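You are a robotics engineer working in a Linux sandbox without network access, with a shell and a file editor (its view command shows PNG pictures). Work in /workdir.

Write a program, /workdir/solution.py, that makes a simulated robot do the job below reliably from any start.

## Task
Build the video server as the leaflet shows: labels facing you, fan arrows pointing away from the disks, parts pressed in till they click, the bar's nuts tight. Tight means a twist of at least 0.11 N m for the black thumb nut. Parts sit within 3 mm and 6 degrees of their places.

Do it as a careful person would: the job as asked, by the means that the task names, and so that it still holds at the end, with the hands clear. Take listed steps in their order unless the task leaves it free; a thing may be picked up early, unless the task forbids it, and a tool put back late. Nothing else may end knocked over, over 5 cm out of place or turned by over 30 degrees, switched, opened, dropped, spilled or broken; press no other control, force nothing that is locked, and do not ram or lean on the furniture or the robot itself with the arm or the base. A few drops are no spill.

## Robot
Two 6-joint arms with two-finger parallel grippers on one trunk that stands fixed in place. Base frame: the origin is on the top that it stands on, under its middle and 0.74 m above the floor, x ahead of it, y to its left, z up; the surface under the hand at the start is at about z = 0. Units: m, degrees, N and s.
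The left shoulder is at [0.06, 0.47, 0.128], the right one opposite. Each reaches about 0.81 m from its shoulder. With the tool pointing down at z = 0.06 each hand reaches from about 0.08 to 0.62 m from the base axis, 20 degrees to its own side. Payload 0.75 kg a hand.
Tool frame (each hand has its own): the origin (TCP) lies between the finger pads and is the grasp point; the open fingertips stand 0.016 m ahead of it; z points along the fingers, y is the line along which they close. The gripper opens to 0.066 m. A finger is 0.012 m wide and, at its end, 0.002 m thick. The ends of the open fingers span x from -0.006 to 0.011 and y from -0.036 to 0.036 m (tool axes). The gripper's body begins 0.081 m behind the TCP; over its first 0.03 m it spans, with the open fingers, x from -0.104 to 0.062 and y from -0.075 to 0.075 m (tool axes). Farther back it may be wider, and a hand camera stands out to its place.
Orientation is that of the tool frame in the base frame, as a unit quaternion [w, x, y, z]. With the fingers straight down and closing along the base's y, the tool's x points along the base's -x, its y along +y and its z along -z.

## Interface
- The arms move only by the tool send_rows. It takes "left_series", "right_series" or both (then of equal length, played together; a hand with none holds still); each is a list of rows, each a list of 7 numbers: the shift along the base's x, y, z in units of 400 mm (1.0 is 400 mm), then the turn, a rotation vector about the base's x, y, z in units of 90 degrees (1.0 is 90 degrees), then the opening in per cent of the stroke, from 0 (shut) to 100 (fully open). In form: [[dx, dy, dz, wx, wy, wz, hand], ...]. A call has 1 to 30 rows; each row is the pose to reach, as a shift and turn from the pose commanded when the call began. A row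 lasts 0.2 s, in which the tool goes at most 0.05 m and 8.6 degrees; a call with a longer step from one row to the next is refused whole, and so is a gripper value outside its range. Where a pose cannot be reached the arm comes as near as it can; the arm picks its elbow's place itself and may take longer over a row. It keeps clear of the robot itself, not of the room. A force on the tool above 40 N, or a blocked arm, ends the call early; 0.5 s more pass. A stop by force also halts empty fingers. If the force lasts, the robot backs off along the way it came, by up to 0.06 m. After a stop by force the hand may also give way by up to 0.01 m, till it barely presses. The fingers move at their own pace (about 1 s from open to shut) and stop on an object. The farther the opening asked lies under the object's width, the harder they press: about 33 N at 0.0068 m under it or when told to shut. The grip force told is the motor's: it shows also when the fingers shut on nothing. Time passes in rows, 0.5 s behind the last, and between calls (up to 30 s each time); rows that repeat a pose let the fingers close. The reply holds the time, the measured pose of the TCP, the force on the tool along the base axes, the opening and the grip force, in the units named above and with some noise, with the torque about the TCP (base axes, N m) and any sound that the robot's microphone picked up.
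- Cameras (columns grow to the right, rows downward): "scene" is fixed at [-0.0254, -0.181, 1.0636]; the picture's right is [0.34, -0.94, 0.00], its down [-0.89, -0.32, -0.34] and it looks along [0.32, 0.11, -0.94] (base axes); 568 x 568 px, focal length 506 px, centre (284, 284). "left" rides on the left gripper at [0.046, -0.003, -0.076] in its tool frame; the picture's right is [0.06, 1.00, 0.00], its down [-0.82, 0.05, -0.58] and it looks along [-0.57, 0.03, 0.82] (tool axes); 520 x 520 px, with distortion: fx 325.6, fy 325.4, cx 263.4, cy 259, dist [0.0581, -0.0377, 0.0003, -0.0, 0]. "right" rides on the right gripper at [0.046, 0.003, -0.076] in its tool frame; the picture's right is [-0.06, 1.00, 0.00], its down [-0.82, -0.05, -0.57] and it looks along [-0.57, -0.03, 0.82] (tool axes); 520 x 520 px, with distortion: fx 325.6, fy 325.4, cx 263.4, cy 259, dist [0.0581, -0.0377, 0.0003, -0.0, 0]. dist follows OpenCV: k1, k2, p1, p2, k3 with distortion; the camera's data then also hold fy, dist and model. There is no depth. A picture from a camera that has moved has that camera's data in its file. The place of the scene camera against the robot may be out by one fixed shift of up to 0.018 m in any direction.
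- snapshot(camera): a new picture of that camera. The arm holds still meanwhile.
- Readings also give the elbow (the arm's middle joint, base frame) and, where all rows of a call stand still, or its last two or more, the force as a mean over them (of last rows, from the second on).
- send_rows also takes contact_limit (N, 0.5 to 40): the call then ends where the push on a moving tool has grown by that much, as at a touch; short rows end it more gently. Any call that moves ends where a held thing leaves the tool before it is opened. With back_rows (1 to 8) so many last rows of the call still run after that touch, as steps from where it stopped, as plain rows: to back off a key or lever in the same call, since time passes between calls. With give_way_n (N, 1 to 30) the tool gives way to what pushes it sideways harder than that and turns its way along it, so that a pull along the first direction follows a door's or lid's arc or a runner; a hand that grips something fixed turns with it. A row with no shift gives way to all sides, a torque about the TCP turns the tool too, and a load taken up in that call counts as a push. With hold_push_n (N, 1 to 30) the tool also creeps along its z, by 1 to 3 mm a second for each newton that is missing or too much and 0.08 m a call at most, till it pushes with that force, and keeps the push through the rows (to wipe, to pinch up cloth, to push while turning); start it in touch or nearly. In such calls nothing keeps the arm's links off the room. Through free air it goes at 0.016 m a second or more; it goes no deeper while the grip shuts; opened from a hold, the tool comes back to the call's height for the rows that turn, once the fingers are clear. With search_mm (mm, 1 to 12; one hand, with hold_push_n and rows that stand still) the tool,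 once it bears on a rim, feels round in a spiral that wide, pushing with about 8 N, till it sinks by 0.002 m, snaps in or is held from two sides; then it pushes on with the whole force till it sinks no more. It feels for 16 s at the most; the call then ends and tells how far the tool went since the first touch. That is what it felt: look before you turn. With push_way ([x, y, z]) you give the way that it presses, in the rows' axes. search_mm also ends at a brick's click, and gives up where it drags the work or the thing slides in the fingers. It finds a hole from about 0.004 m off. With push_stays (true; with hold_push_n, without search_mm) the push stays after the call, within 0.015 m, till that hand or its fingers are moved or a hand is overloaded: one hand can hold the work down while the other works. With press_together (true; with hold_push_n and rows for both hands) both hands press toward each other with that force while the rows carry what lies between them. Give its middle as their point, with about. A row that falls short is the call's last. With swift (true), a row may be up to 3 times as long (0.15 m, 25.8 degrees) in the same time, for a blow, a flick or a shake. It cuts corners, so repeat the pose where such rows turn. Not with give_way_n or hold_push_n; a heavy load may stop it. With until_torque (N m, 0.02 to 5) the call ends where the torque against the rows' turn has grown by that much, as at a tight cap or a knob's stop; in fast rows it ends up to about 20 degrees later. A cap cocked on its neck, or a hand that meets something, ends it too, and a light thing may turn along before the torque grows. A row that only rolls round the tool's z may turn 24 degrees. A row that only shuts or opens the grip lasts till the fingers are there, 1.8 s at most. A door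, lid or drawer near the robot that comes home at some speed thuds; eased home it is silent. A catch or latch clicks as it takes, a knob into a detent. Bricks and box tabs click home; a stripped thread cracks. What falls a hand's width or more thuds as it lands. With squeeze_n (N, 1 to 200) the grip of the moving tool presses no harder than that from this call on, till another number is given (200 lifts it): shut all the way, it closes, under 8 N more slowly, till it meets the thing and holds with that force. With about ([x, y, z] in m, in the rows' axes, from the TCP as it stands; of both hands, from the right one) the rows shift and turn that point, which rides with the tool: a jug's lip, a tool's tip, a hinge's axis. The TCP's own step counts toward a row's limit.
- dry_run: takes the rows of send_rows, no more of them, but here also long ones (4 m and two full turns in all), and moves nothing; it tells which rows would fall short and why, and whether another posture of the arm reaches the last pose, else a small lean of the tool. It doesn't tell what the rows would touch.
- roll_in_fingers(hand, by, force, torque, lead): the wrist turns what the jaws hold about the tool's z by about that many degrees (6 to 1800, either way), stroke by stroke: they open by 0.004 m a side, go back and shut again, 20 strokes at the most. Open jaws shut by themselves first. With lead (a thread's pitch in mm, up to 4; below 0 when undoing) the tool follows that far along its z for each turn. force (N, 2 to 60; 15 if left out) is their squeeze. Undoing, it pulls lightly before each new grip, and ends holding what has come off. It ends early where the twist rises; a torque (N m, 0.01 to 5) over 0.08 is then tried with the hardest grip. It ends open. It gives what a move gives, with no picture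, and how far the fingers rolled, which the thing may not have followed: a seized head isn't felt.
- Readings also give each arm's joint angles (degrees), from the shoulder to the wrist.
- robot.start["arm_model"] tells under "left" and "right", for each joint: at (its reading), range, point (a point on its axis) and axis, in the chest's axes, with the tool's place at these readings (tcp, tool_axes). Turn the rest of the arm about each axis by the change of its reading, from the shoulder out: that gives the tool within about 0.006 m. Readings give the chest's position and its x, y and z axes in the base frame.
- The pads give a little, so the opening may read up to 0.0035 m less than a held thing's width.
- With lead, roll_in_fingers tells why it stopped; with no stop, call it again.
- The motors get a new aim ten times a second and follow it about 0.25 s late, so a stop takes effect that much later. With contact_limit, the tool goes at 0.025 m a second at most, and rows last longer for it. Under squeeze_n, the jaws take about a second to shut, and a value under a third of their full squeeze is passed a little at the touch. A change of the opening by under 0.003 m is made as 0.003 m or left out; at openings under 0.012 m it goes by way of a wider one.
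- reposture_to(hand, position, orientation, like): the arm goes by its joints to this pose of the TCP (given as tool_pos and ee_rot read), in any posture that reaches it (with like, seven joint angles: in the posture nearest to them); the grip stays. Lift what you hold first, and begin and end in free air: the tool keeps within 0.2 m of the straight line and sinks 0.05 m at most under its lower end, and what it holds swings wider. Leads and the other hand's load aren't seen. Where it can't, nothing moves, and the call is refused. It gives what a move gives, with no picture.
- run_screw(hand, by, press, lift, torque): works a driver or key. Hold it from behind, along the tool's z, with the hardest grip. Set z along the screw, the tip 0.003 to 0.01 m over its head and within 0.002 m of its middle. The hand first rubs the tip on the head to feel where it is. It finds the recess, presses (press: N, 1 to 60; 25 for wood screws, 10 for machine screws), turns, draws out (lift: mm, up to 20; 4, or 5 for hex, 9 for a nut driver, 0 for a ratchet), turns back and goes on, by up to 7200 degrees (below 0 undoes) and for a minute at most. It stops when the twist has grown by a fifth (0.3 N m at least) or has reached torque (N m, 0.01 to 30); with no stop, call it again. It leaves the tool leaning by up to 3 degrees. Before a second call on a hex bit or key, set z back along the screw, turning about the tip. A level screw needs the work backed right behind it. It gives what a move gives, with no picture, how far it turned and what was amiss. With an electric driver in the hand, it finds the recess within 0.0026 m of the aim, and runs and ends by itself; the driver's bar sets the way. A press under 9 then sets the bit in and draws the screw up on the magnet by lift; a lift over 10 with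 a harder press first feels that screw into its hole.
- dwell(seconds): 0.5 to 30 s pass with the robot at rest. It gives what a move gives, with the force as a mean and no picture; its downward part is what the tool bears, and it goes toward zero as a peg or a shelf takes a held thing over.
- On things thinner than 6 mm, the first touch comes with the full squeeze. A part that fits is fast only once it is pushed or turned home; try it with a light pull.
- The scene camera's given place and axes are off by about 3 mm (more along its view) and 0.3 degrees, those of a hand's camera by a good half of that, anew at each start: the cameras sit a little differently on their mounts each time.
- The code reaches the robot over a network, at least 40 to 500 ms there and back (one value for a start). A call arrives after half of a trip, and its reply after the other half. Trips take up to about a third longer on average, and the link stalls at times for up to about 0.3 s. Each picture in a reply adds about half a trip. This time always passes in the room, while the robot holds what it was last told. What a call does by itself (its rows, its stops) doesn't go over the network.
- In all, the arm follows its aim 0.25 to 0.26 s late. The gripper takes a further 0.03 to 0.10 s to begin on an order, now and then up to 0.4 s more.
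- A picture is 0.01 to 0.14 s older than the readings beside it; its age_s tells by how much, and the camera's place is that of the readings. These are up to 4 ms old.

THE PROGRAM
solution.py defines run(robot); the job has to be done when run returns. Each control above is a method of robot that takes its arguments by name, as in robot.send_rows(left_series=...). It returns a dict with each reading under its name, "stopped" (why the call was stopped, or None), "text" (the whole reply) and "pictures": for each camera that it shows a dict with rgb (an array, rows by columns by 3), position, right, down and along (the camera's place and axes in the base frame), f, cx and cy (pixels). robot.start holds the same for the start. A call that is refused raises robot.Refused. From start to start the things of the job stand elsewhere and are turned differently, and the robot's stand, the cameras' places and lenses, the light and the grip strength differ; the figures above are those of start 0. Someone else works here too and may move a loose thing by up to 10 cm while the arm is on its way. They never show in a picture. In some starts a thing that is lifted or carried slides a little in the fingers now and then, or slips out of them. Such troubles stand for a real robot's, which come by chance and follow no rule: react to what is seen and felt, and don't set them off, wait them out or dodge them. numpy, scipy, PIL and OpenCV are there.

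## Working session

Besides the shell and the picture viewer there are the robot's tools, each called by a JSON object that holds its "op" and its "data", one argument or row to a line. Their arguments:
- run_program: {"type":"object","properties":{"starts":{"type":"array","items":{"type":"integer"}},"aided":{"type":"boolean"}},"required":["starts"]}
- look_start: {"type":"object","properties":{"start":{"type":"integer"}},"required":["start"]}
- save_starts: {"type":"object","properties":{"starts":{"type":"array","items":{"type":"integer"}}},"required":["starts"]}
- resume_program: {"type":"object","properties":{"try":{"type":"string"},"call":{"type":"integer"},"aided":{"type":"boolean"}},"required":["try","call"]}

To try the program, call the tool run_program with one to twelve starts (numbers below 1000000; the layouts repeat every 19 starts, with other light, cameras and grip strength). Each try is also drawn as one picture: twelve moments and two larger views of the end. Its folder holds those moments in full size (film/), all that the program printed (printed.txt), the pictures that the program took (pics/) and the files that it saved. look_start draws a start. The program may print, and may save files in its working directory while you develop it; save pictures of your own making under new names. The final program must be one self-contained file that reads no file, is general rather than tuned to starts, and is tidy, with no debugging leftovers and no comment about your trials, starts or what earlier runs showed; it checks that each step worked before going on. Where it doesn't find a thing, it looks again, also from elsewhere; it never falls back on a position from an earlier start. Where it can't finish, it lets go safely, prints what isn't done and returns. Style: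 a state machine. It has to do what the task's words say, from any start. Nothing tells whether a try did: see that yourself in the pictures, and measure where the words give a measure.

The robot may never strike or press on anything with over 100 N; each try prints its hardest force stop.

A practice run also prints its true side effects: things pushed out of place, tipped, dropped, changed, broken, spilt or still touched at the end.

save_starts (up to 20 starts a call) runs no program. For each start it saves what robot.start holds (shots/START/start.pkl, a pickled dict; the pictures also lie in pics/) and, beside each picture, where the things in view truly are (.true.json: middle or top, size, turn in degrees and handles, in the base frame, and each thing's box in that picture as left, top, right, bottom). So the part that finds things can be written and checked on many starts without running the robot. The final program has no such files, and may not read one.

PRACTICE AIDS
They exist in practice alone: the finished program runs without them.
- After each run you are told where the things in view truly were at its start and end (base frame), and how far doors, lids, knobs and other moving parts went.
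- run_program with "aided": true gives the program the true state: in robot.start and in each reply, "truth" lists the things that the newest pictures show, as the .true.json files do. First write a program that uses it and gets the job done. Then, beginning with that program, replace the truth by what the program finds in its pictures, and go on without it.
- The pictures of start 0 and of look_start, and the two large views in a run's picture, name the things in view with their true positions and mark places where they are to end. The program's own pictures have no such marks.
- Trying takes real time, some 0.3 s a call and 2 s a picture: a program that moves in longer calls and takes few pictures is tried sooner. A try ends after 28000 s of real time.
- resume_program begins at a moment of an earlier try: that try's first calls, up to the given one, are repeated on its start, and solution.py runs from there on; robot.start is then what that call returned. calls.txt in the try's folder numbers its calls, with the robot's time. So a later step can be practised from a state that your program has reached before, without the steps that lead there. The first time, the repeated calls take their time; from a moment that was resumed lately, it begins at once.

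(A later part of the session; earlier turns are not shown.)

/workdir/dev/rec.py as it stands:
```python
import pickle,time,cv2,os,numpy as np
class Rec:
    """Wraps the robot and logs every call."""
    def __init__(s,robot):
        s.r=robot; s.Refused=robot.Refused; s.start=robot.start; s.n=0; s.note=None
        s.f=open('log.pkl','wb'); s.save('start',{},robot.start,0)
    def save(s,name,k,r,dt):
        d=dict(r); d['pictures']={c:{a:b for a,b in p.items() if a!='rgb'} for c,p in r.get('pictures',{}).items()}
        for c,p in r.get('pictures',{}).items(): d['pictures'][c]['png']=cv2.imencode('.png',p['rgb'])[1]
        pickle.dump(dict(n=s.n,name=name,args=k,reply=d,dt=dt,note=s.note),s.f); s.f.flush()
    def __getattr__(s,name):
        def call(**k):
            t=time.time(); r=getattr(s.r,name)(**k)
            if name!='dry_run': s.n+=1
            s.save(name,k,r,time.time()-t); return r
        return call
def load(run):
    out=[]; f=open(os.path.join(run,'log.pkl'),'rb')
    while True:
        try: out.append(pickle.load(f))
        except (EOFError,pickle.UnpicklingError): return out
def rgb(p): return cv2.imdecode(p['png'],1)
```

```bash
cd /workdir; c(){ grep -vE "cost|^  (lift|shut|sync)|in hand" $1 | sed -e 's/  */ /g' -e 's/kit [0-9. ]*\[[^]]*\]//' -e 's/sd \[.*//' -e 's/the commanded pose is now the measured one//' -e 's/the [a-z]* tool went since the first touch//' -e 's/ \[\]//' | cut -c1-330; }; c runs/010_start1/out.txt | sed -n '89,200p' | grep -vE "inhand (lift|over|in)|over t|^ open" | sed 's/\(^ roll.*g [0-9]*\).*/\1/'; echo; c runs/010_start12/out.txt | grep -E "^[a-z]|aim|search|push|roll t" | cut -c1-150 | sed -n '6,28p'; python dev/lagdata.py runs/010_start1 right 70 92 | cut -c1-112
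```

```text
bar  part 0.97 181 [ 0.06 0.38 -0.03 -0.02 -0.08 -0. ] [ 10.06 205.38 19.97]
 down t=331.2 [-0.38 0.91 0.28 0.17 0.17 0.11] F [ 1.8 -2. 5.1] w 28.1 g 0
 aim t=342.1 [-0.46 -0.24 0.94 -0.03 -0.13 0.17] F [ 0.8 -2.1 4.9] w 17.0 g 29
 search t=360.3 [ 1.38 -0.09 -2.04 -0.73 -0.26 -0.67] F [ 1.7 -4.7 16.3] w 17.0 g 29 [': [0.0016, 0.0001, -0.0015]']
 seated part 0.74 165 [ 0.27 -0.14 -0.25 0.02 -0.41 -0.53]
nut160  part 0.90 58 [ 0.82 0.02 0.18 0.01 -0.01 0.21] [160.82 304.02 14.18]
 down t=373.3 [ 0.53 0.43 0.13 0.02 -0.13 0.01] F [ 2.8 -0.2 7.4] w 30.0 g 0
 aim t=384.7 [ 0.14 0.23 0.98 -0.21 -0.15 0.01] F [ 0.7 -1.7 5.5] w 18.1 g 29
 touch t=385.9 [-0.16 0.62 3.88 -0.21 -0.15 0.04] F [ 1.2 -2.3 4.3] w 18.1 g 29
 inhand touch  part 0.87 37 [ 0.61 -0. -2.01 -0.34 -2.69 -0.01] 
 roll t=455.5 [ 0.01 -1.53 2.61 1.58 0.93 -178.63] F [ 1.6 -3.6 2.3] w 65.7 g 0
['fingers rolled: 360.0', 'strokes: 4']
 roll t=537.1 [ 0.19 -0.6 0.31 -2.74 -2.26 172.39] F [1.4 0.1 1.7] w 66.0 g 0
['fingers rolled: 147.0', 'strokes: 4']
 roll t=624.4 [ 1.04 -0.83 -1.23 3.34 2.57 -159.82] F [ 0.9 -1.6 5.6] w 18.3 g 29
['fingers rolled: 125.0', 'strokes: 5', 'stopped: the arm has no room for the strokes']
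 roll t=706.6 [ 1.32 -0.06 -8.2 4.28 3.87 -163.56] F [ 3.5 -4.8 1.7] w 65.6 g 0
['fingers rolled: 103.0', 'strokes: 4', 'stopped: the twist at the wrist rose to the torque asked for']
 seated part 0.96 60 [ 1.15 -0.47 5.48 0.12 0.57 -0.37]
nut-86  part 0.97 58 [-0.54 0.4 0.13 -0.03 -0.07 0.12] [-86.54 347.4 14.13]
 down t=720.8 [-0.48 -0.18 -0.67 0.17 0.33 -0.04] F [-0.9 0.7 3.7] w 29.6 g 0
 aim t=732.4 [-0.23 -0.39 1.71 0.09 -0.16 -0.19] F [ 18.2 -20.6 3.3] w 18.1 g 29
 touch t=733.6 [-0.11 -0.31 5.42 -0.02 -0.13 -0.05] F [ 15.1 -18.5 3.1] w 18.1 g 29
 inhand touch  part 0.85 37 [ 0.43 0.07 -0.3 0.37 -1.86 0.01] 
 roll t=763.5 [ -1.42 -0.49 2.27 -0.58 0.36 -165.47] F [ 13.2 -15.8 7.9] w 18.8 g 13
['fingers rolled: 173.0', 'strokes: 5', 'stopped: the arm has no room for the strokes']
 roll t=790.1 [ -2.38 1.01 2.95 0.91 -1. 176.31] F [ 7.4 -7.5 5.3] w 19.0 g 14
['fingers rolled: 3.0', 'strokes: 3', 'stopped: the arm has no room for the strokes']
 roll t=814.6 [ -1.54 0.92 0.77 -0.55 -1.77 165.34] F [ 9.7 -9. 4.1] w 19.2 g 14
['fingers rolled: 3.0', 'strokes: 3', 'stopped: the arm has no room for the strokes']
 roll t=839.7 [ -1.94 0.94 0.01 -1.4 -2.4 165.23] F [0.7 0.6 0.5] w 19.2 g 13
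['fingers rolled: 3.0', 'strokes: 3', 'stopped: the arm has no room for the strokes']
 roll t=864.1 [ -2.05 1.35 2.39 -1.64 -2.68 164.97] F [ 12.4 -13.8 7.1] w 19.2 g 13
['fingers rolled: 3.0', 'strokes: 3', 'stopped: the arm has no room for the strokes']
 seated part 0.80 56 [ 0.13 -0.84 5.85 0.37 0.17 0.15]

mem0  part 0.58 329 [ 0.03 -0.19 -0.01 0.01 -0. -0.01] [ -54.97 -305.19 22.99]
 aim t=97.3 [-0.58 0.36 -0.1 -0.11 0.12 -0.05] F [-1.3 -1.8 3.6] w 2.3 g 33
 search t=102.0 [ 1.14 -0.69 6.5 -0.03 0.03 -0.07] F [ 0.1 -1.1 0.7] w 2.3 g 33 [': [0.0001, -0.0008, -0.0068]', 'gain, or is held from two sides; ']
mem1  part 0.62 368 [ 0.17 -0.23 -0.02 -0. 0.01 0.07] [ -12.83 -305.23 22.98]
 aim t=130.1 [ 1.7 -1.95 0.49 -0.08 -0.19 -0.01] F [-2. -2.6 1. ] w 2.3 g 33
 search t=138.4 [ 0.02 -1.61 7.68 0.8 -0.78 0.63] F [-0.9 -0.6 1.8] w 2.3 g 33 [': [-0.0026, -0.0011, -0.0088]', 'gain, or is held from two sides; ']
card  part 0.47 387 [ 0.15 -0.28 0.08 -0.19 0.04 -0.15] [ 32.15 -310.28 34.08]
 aim t=163.2 [-0.46 -0.21 1.48 -0.02 0.07 -0.03] F [0.4 0.9 3.3] w 0.0 g 33
 search t=168.7 [ 0.16 -0.64 4.67 0.37 -0.34 0.12] F [-3.5 -3.3 -1.9] w 0.0 g 33 [': [-0.0001, -0.0002, -0.0051]', 'gain, or is held from two sides; '
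 push15 t=170.4 [ 0.57 -0.86 1.17 0.85 -0.68 -0.05] F [-1.9 -2.3 17. ] w 0.4 g 33 ['heard: snap']
power  part 0.71 223 [ 0.27 0. 0.02 -0.09 -0. 0.02] [ 82.27 -310. 31.02]
 aim t=195.3 [-0.59 -0.03 -1.38 -0.22 0.31 -0.18] F [-3.3 -3.6 0.1] w 25.4 g 33
 search t=204.0 [-0.35 0.57 -0.57 -0.3 0.55 -0.19] F [-5.2 -5.2 -3.3] w 25.4 g 33 [': [0.0003, 0.0003, -0.0072]', 'heard: snap', 'gain, or is held fro
red  part 0.49 145 [-0.39 0.3 -0.07 -0.05 -0.26 -0.06] [ -5.39 305.3 46.23]
 aim t=233.2 [-0.58 -0.05 0.99 -0.3 0.07 -0.16] F [ 1.4 -2.4 2.9] w 14.4 g 33
 search t=244.3 [-0.83 -0.67 -0.46 -1.13 -0.71 -0.13] F [-5. 6.7 -4.8] w 14.4 g 33 [': [0.0001, -0.0002, -0.001]', 'heard: snap', 'gain, or is held fr
yellow  part 0.47 145 [-0.14 -0.27 0.12 0.06 -0.09 0.02] [ 84.86 304.73 46.42]
 aim t=273.3 [-0.11 -0.7 -1.08 -0.28 0.05 0.24] F [ 2.6 -4.6 1.7] w 14.4 g 33
 search t=279.0 [-0.07 -0.72 0.27 -1.02 -0.5 0.12] F [ 3.1 -5. 4.3] w 14.4 g 34 [': [-0.0002, -0.0003, -0.029]', 'gain, or is held from two sides; ']
 push15 t=280.7 [ 0.04 -0.76 0.16 -1.75 -0.91 0.11] F [ 1.8 -1.6 17.6] w 14.4 g 34
 push20 t=282.4 [ 0.24 -0.78 0.1 -1.99 -1.15 0.1 ] F [-0.5 2.1 21.2] w 14.4 g 33
 push25 t=284.1 [ 0.34 -0.79 -0.07 -2.15 -1.31 0.1 ] F [-2. 5.4 26.9] w 14.4 g 33
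 push30 t=285.7 [-0.06 -0.72 -1.23 -2.48 -1.47 -0.07] F [-4.4 8. 31.5] w 14.4 g 33 ['heard: snap']
106 repo
108 still  1 dq   0.06  -0.03   0.03  -0.09   0.06  -0.01 | lag  -0.09  -1.17  -0.37   0.03  -0.24   0.01 
109 move   7 dq  -0.01  -2.29  -5.79  -0.09   7.92   0.05 | lag  -0.01  -1.90  -1.15   0.17   0.48  -0.19 
110 still  1 dq  -0.02  -0.08  -0.04   0.05   0.28  -0.13 | lag   0.01  -1.81  -1.11   0.12   0.20  -0.06 | snap
112 move   9 dq -24.09 -19.39  30.15   0.20  -9.65 -23.60 | lag  -0.14  -1.44  -0.27   0.03   0.26  -0.26 | snap
114 still  1 dq   0.04  -0.06   0.12  -0.08  -0.07   0.16 | lag  -0.15  -1.39  -0.31   0.03   0.26  -0.26 
115 move   7 dq   0.14   4.66   4.88  -0.60  -8.65  -0.14 | lag   0.10  -0.29   0.12  -0.05  -0.32  -0.07 
116 still  1 dq   0.04   0.01   0.03  -0.00  -0.04   0.04 | lag   0.06  -0.30   0.09  -0.05  -0.29  -0.11 
117 move   5 dq  -0.03  -2.59  -3.31  -0.02   6.31  -0.28 | lag   0.06  -1.71  -0.93  -0.01   0.04   0.05 | snap
119 move  12 dq  16.07  31.20 -61.75   0.66  29.80  16.26 | lag   0.06   0.09  -1.72  -0.04   0.55   0.41 
120 move   7 dq   0.02  -0.19  12.02  -0.34 -11.22   0.41 | lag   0.08  -0.68  -0.45   0.04  -0.05   0.08 | snap
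122 move   3 dq   0.07   0.11   0.36   0.14  -0.69  -0.24 | lag   0.02  -2.52   0.10   0.03  -0.40  -0.11 
123 lost
124 repo   1 dq   0.00  -0.00  -0.01  -0.00   0.02   0.00 | lag  -0.05  -1.20  -0.65  -0.05   0.02   0.08 | snap
126 still  1 dq   0.09  -0.04   0.08  -0.02  -0.05   0.14 | lag  -0.11  -1.25  -0.56  -0.04  -0.02  -0.10 
127 move   7 dq   0.01  -1.46  -7.15   0.02   8.51   0.24 | lag   0.02  -1.98  -1.16   0.02   0.29  -0.30 
128 still  1 dq   0.01  -0.12  -0.53  -0.08   0.58  -0.20 | lag   0.01  -1.86  -0.63   0.10  -0.29  -0.11 | snap
130 move  15 dq -44.01 -62.05  50.58  -1.69  16.97 -51.02 | lag  -0.26  -0.66  -0.15  -0.08   0.44  -0.42 
```

```bash
cd /workdir && wc -l src/*.py dev/*.py && cat src/a_math.py src/b_solids.py src/c_models.py
```

```text
    91 src/a_math.py
    88 src/b_solids.py
   185 src/c_models.py
   258 src/d_vision.py
   119 src/e_kinematics.py
    98 src/f_relief.py
   356 src/g_arm.py
    29 src/h_world.py
    22 dev/cal4.py
    32 dev/calmodel.py
    32 dev/fake.py
    47 dev/fingerfit.py
    41 dev/fiterr.py
    23 dev/geo.py
    14 dev/grip.py
    25 dev/harness.py
    42 dev/kin.py
    30 dev/lagdata.py
    18 dev/lagfit.py
    22 dev/lib.py
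    32 dev/loc.py
    22 dev/rec.py
    63 dev/refine.py
    70 dev/sfm.py
     7 dev/show.py
    36 dev/t_lag.py
    69 dev/t_phys1.py
    84 dev/t_phys2.py
    21 dev/t_survey.py
    64 dev/views.py
  2040 total
import copy
import functools
import os

os.environ.setdefault("OPENBLAS_NUM_THREADS", "1")

import cv2
import numpy as np
from scipy.spatial.transform import Rotation

cv2.setNumThreads(1)


# ----------------------------------------------------------------------------
# Poses: 4 x 4 matrices, lengths in mm, angles in degrees
# ----------------------------------------------------------------------------

rad, deg, norm, inv = np.radians, np.degrees, np.linalg.norm, np.linalg.inv
X, Y, Z = np.eye(3)


def shift(x=0.0, y=0.0, z=0.0):
    pose = np.eye(4)
    pose[:3, 3] = x, y, z
    return pose


def turn(vector):
    pose = np.eye(4)
    pose[:3, :3] = cv2.Rodrigues(rad(np.asarray(vector, float)))[0]
    return pose


def rx(angle):
    return turn(angle * X)


def ry(angle):
    return turn(angle * Y)


def rz(angle):
    return turn(angle * Z)


def turn_of(pose):
    return deg(Rotation.from_matrix(pose[:3, :3]).as_rotvec())


def yaw_of(vector):
    return deg(np.arctan2(vector[1], vector[0]))


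def wrap(angle, period=360):
    return (angle + period / 2) % period - period / 2


def unit(vector):
    return vector / np.maximum(norm(vector, axis=-1, keepdims=True), 1e-9)


def apply(pose, points):
    return np.asarray(points, float) @ pose[:3, :3].T + pose[:3, 3]


def placed(pose, point):
    """The pose with its origin put at the point."""
    pose = pose.copy()
    pose[:3, 3] = point
    return pose


def nudged(pose, step):
    """The pose shifted and turned about its own origin, in the outer axes."""
    return placed(turn(step[3:]) @ pose, pose[:3, 3] + step[:3])


def step_between(a, b):
    """The step with which nudged(a, step) is b."""
    return np.r_[b[:3, 3] - a[:3, 3], turn_of(b @ inv(a))]


def gap_between(a, b):
    step = step_between(a, b)
    return norm(step[:3]), norm(step[3:])


def spread(*sigmas):
    return np.diag(np.square(np.array(sigmas, float)))


# ----------------------------------------------------------------------------
# Shapes made of convex solids
# ----------------------------------------------------------------------------

class Solid:
    """A convex solid between two matching polygons."""

    def __init__(self, low, high, colour, smooth=False):
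        n = len(low)
        self.corners = np.vstack([low, high]).astype(float)
        self.colour = np.array(colour, float)
        faces = [(i, (i + 1) % n, n + (i + 1) % n, n + i) for i in range(n)]
        faces += [range(n), range(n, 2 * n)]
        middle = self.corners.mean(0)
        planes = []
        for face in faces:
            points = self.corners[list(face)]
            normal = unit(np.cross(points, np.roll(points, -1, 0)).sum(0))
            normal *= np.sign(normal @ (points.mean(0) - middle))
            planes.append(np.r_[normal, normal @ points.mean(0)])
        self.planes = np.array(planes)
        self.edges = []
        for i in range(n):
            j = (i + 1) % n
            self.edges += [(i, j, i, n, False), (n + i, n + j, i, n + 1, False),
                           (j, n + j, i, j, smooth)]


def prism(outline, span, colour, axis=2, smooth=False):
    """An outline in the two other axes, drawn out along the given axis."""
    low, high = (np.insert(np.array(outline, float), axis, end, 1) for end in span)
    return Solid(low, high, colour, smooth)


def box(xs, ys, zs, colour):
    outline = [(xs[0], ys[0]), (xs[1], ys[0]), (xs[1], ys[1]), (xs[0], ys[1])]
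    return prism(outline, zs, colour)


def rod(centre, diameter, span, colour, axis=2):
    angles = np.linspace(0, 2 * np.pi, 20, endpoint=False)
    outline = np.c_[np.cos(angles), np.sin(angles)] * diameter * 0.504 + centre
    return prism(outline, span, colour, axis, smooth=True)


def around(centre, size):
    return centre - size / 2, centre + size / 2


def walls(xs, ys, zs, thickness, colour):
    """Four walls with these outer bounds."""
    inner = xs[0] + thickness, xs[1] - thickness
    return [box((xs[0], inner[0]), ys, zs, colour), box((inner[1], xs[1]), ys, zs, colour),
            box(inner, (ys[0], ys[0] + thickness), zs, colour),
            box(inner, (ys[1] - thickness, ys[1]), zs, colour)]


class Shape:
    """Solids, with points sampled along their edges. Those in plain only hide others."""

    def __init__(self, solids, spacing=2.0, plain=()):
        self.solids = list(solids) + list(plain)
        self.corners = np.vstack([s.corners for s in self.solids])
        self.starts = np.cumsum([0] + [len(s.corners) for s in self.solids[:-1]])
        self.low, self.high = self.corners.min(0), self.corners.max(0)
        rows = [np.zeros((0, 16))]
        for k, solid in enumerate(solids):
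            for i, j, f, g, smooth in solid.edges:
                a, b = solid.corners[[i, j]]
                if norm(b - a) < 0.5:
                    continue
                n = max(1, int(norm(b - a) / spacing))
                points = a + np.outer((np.arange(n) + 0.5) / n, b - a)
                rest = np.r_[unit(b - a), solid.planes[f, :3], solid.planes[g, :3], smooth, k, f, g]
                rows.append(np.c_[points, np.tile(rest, (n, 1))])
        rows = np.vstack(rows)
        self.points, self.tangents = rows[:, :3], rows[:, 3:6]
        self.sides, self.smooth = rows[:, 6:12].reshape(-1, 2, 3), rows[:, 12] > 0
        self.owner = rows[:, 13:].astype(int)


class Body:
    """A shape at a pose."""

    def __init__(self, shape, pose):
        self.shape, self.pose = shape, pose


# ----------------------------------------------------------------------------
# The kit. Its frame lies on the table under the middle of the chassis, x away
# from the robot and y toward the disks. A part's frame lies in its middle, with
# the kit's axes when the part is built in.
# ----------------------------------------------------------------------------

TABLE, BOARD, STEEL, WHITE = (58, 80, 100), (132, 130, 122), (128, 128, 126), (190, 185, 172)
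BLACK, SOOT, GREEN, ORANGE = (34, 32, 33), (12, 12, 12), (26, 76, 36), (170, 80, 28)
PURPLE, METAL, HOLDER = (90, 45, 125), (158, 155, 146), (125, 124, 120)
DISK_COLOURS = {"red": (150, 38, 36), "yellow": (185, 140, 22), "green": (40, 125, 58), "blue": (32, 68, 135)}
UNKNOWN = (np.nan,) * 3

BOARD_X, BOARD_Y, BOARD_TOP, FLOOR, PCB = (-130, 170), (-380, 380), 8.0, 15.8, 17.7
MAINBOARD, BACKPLANE = ((-96, 95), (-146, -34)), ((-72, 72), (30, 138))
PCB_Y, CPU_X, PIN_SPAN = -90.0, -64.2, 36.0
MEMORY_XS, CARD_X, POWER_X = (-16.0, 12.0), 42.0, 78.0
FAN_XS, FAN_Y = (-42.0, 42.0), -6.0
DISK_XS, DISK_Y = (-54.0, -18.0, 18.0, 54.0), 84.0
STUD_X, POST_TOP, STUD_TOP = 84.1, 93.6, 107.7
PIN_STANDS, STAND_TOP = ((135.3, -290.3), (135.3, -340.3)), 17.7
MEMORY_RACKS, CARD_RACK, BAR_RACK = ((-55, -305), (-13, -305)), (32, -310), (10, 205)
DISK_RACKS = ((-50, 305), (-5, 305), (40, 305), (85, 305))


def channels(x, y, length, width, depth, zs, wall, colour):
    """Two facing U's that take the ends of a flat part; the length is over their backs."""
    solids = []
    for end in (-1, 1):
        back = y + end * length / 2
        solids.append(box(around(x, width), sorted((back, back - end * wall)), zs, colour))
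        solids += [box(around(x + side * (width - wall) / 2, wall),
                       sorted((back - end * wall, back - end * depth)), zs, colour) for side in (-1, 1)]
    return solids


def kit_shape():
    solids = [box(BOARD_X, BOARD_Y, (0, BOARD_TOP), BOARD),
              box((-100.5, 100.5), (148.4, 155.2), (BOARD_TOP, 78.1), BLACK),
              box((-100, 100), (-151, -148), (BOARD_TOP, 68.3), (105, 110, 105)),
              box(*MAINBOARD, (FLOOR, PCB), GREEN), box(*BACKPLANE, (FLOOR, PCB), GREEN),
              box(around(CPU_X, 27.8), around(PCB_Y, 27.8), (PCB, 20.9), (150, 135, 112))]
    solids += walls(around(CPU_X, 44.8), around(PCB_Y, 44.8), (PCB, 25.3), 1.5, WHITE)
    for side in (-1, 1):
        socket, stud = (CPU_X, PCB_Y + side * PIN_SPAN), (side * STUD_X, DISK_Y)
        solids += [rod(socket, 9.5, (PCB, 25.6), WHITE), rod(socket, 4.1, (25.6, 25.65), SOOT),
                   rod(stud, 4.9, (POST_TOP, STUD_TOP), (160, 145, 110)),
                   rod(stud, 10.4, (POST_TOP - 0.1, POST_TOP), METAL),
                   box(around(side * 98.4, 2), (-148, 150), (BOARD_TOP, 27.9), STEEL)]
    for x, length in (*((x, 68) for x in MEMORY_XS), (CARD_X, 92)):
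        solids.append(box(around(x, 8.1), around(PCB_Y, length), (PCB, 24), BLACK))
        solids += channels(x, PCB_Y, length + 5.8, 7.3, 6, (PCB, 34.8), 2, WHITE)
    solids += walls(around(POWER_X, 32.5), around(PCB_Y, 97.5), (PCB, 27.8), 3, BLACK)
    for x in FAN_XS:
        solids += walls(around(x, 65.9), around(FAN_Y, 30.8), (FLOOR, 30.9), 2.6, BLACK)
    for x in DISK_XS:
        solids += [box(around(x, 10.5), (DISK_Y - 39, DISK_Y - 6), (PCB, 23), BLACK),
                   box(around(x, 9.5), (DISK_Y + 0.4, DISK_Y + 40), (PCB, 22.6), BLACK)]
        solids += channels(x, DISK_Y, 106, 20.7, 12.8, (PCB, 56), 2.6, BLACK)
    for x, y, length in ((-100.2, -205, 27.4), (-100.2, 205, 22.3), (-80.2, -305.2, 37.6), (-80.2, 305.1, 32.4)):
        solids.append(box(around(x, 10.6), around(y, length), (BOARD_TOP, 8.1), (175, 172, 160)))
    for stand in PIN_STANDS:
        solids += [rod(stand, 12.4, (BOARD_TOP, STAND_TOP), HOLDER),
                   rod(stand, 4.6, (STAND_TOP, STAND_TOP + 0.05), (60, 60, 58))]
    plain = [box((-100, 100), (-150, 150), (BOARD_TOP, FLOOR), STEEL),
             box((-420, 420), (-700, 700), (-20, 0), TABLE)]
    for side in (-1, 1):
        plain += [rod((side * STUD_X, DISK_Y), 8.9, (FLOOR, POST_TOP - 0.1), (90, 110, 95)),
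                  box(around(BAR_RACK[0] + side * 60, 5), around(BAR_RACK[1], 26), (BOARD_TOP, 17), HOLDER)]
    for rack in MEMORY_RACKS:
        plain += channels(*rack, 74, 7, 6, (BOARD_TOP, 25), 2, HOLDER)
    plain += channels(*CARD_RACK, 98, 7, 6, (BOARD_TOP, 28), 2, HOLDER)
    for rack in DISK_RACKS:
        plain += channels(*rack, 106, 21, 12, (BOARD_TOP, 30), 2.5, HOLDER)
    return Shape(solids, 3.0, plain)


def disk_shape(colour):
    return Shape([box((-7.5, 7.5), (-50, 50), (-32, 38), colour),
                  box((-5.7, 5.7), (-44, -27.8), (38, 38.05), WHITE),
                  box((-7.55, -7.5), (-31, 31), (-7.7, 32.2), (170, 168, 165))],
                 plain=[box((-2, 2), (4, 38), (-38, -32), BLACK)])


def memory_shape():
    solids = [box((-0.8, 0.8), (-34, 34), (-15, 15), (40, 110, 55)),
              box((-0.85, -0.8), (-29.5, 0.6), (4.7, 14.4), WHITE)]
    solids += [box((-2, 2), around(y * 15.5, 9.8), (-4.1, 5.1), BLACK) for y in (-1.5, -0.5, 0.5, 1.5)]
    return Shape(solids, 1.5)


def card_shape():
    solids = [box((-0.8, 0.8), (-46, 46), (-26, 26), PURPLE)]
    solids += [box((-5, 5), around(side * 27, 13.8), (-1.2, 11.2), (165, 130, 40)) for side in (-1, 1)]
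    solids += [box((-2, 2), around(y * 23.8, 10), (-15.7, -6.6), BLACK) for y in (-1.5, -0.5, 0.5, 1.5)]
    return Shape(solids, 1.5)


def power_shape():
    return Shape([box((-13, 13), (-46, 46), (-23, 23), ORANGE),
                  box((-9, 9), (-39.5, 39.5), (23, 23.05), (105, 50, 20)),
                  box((-13.05, -13), (-33, 33), (-2, 18.4), WHITE)])


def fan_shape():
    return Shape([box((-30, 30), (-12.5, 12.5), (-30, 30), BLACK),
                  rod((0, 0), 21.8, (-12.6, -12.5), (185, 185, 182), axis=1),
                  box((-4.5, 4.5), (-1, 10), (30, 30.05), WHITE),
                  prism([(-11.2, -1), (0, -11.2), (11.2, -1)], (30, 30.05), WHITE)], 1.5)


def sink_shape():
    base, lug = -8.0, -6.5
    solids = [box((-20, 20), (-20, 20), (-14, base), METAL)]
    solids += [box(around((k - 3.5) * 5.6, 1.5), (-20, 20), (base, 14), METAL) for k in range(8)]
    for side in (-1, 1):
        solids += [box((-9.3, 9.3), sorted((side * 20, side * 43)), (lug - 3, lug), METAL),
                   rod((0, side * PIN_SPAN), 4.2, (lug, lug + 0.05), (45, 42, 38))]
    return Shape(solids, 1.5, [box((-19, 19), (-18.5, 18.5), (base, 6), (45, 42, 38))])


def bar_shape():
    solids = [box((-93, 93), (-9, 9), (-3, 3), (170, 170, 160))]
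    solids += [rod((side * STUD_X, 0), 5.9, (3, 3.05), (70, 70, 66)) for side in (-1, 1)]
    return Shape(solids)


KIT = kit_shape()
DISKS = {name: disk_shape(colour) for name, colour in DISK_COLOURS.items()}
MEMORY, CARD, POWER, FAN, SINK, BAR = (
    memory_shape(), card_shape(), power_shape(), fan_shape(), sink_shape(), bar_shape())
PIN = Shape([rod((0, 0), 13, (-1.5, 10.5), WHITE), rod((0, 0), 4, (-10.5, -1.5), WHITE)], 1.2)
NUT = Shape([rod((0, 0), 19.5, (-6, 6), BLACK), rod((0, 0), 5.5, (6, 6.05), SOOT)])
LEAFLET = Shape([prism([(0, 0), (152, 263), (155, 261), (4, 0)], (-212, 212), (175, 160, 140), axis=1)], 3.0,
                [box((4, 175), (-212, 212), (0, 3), UNKNOWN)])
LEAFLET_PLACE = shift(192, 0, 0)
UNSURVEYED = Shape([], plain=[box((-480, 540), (-720, 720), (0, 95), UNKNOWN),
                              prism([(160, 0), (330, 300), (540, 300), (540, 0)], (-260, 260), UNKNOWN, axis=1)])

# What stands round the work, in the robot's base frame: its own mounts and the back wall.
STAND = Shape([], plain=[rod((0, 0), 100, (0, 110), UNKNOWN), rod((-10, 0), 55, (0, 500), UNKNOWN),
                         box((740, 800), (-700, 700), (0, 500), UNKNOWN),
                         *(solid for y in (-470, 470) for solid in (
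                             rod((60, y), 215, (0, 15), UNKNOWN), rod((60, y), 140, (0, 170), UNKNOWN)))])


# ----------------------------------------------------------------------------
# The hand, in the tool frame
# ----------------------------------------------------------------------------

STROKE, TIP = 66.0, np.array([3.8, 0.0, 16.0])
FINGER_SECTIONS = ((16, -0.9, 8.5, -0.1, 0.5), (-20, -14.1, 20.4, 3.6, 18), (-40, -22, 27, 5.5, 24),
                   (-52, -25, 30, 6, 25), (-78, -22, 25, 6, 25))


def finger_solids(width, colour, grown=0.0):
    solids = []
    for side in (-1, 1):
        rings = [[(x, side * (width / 2 + y), z) for x, y in
                  ((low - grown, inner - grown), (high + grown, inner - grown),
                   (high + grown, outer + grown), (low - grown, outer + grown))]
                 for z, low, high, inner, outer in FINGER_SECTIONS]
        solids += [Solid(a, b, colour) for a, b in zip(rings, rings[1:])]
    return solids


@functools.lru_cache(32)
def finger_mask(width):
    """The fingers as something that hides what lies behind them."""
    return Shape([], plain=finger_solids(width, UNKNOWN, grown=0.5))


def fingertip_shape(width):
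    """The fingers with edges to fit at their ends."""
    ends = finger_solids(width, BLACK)[::len(FINGER_SECTIONS) - 1]
    return Shape(ends, 1.0, finger_solids(width + 1, UNKNOWN)[1:len(FINGER_SECTIONS) - 1]
                 + finger_solids(width + 1, UNKNOWN)[len(FINGER_SECTIONS):])


HAND_BODY = [box((-21, 25), (-76, 76), (-101, -76), BLACK), box((25, 62), (-13, 13), (-95, -74), BLACK),
             box((-40, 14), (-25, 25), (-140, -88), BLACK), box((-42, 40), (-35, 35), (-215, -135), BLACK),
             prism([(-110, -97), (-92, -97), (-40, -118), (-40, -136), (-78, -141), (-120, -122)],
                   (-25, 25), BLACK, axis=1)]
BACKDROP = Body(Shape([], plain=[box((-400, 400), (-400, 400), (60, 70), (170, 180, 185))]), np.eye(4))
```

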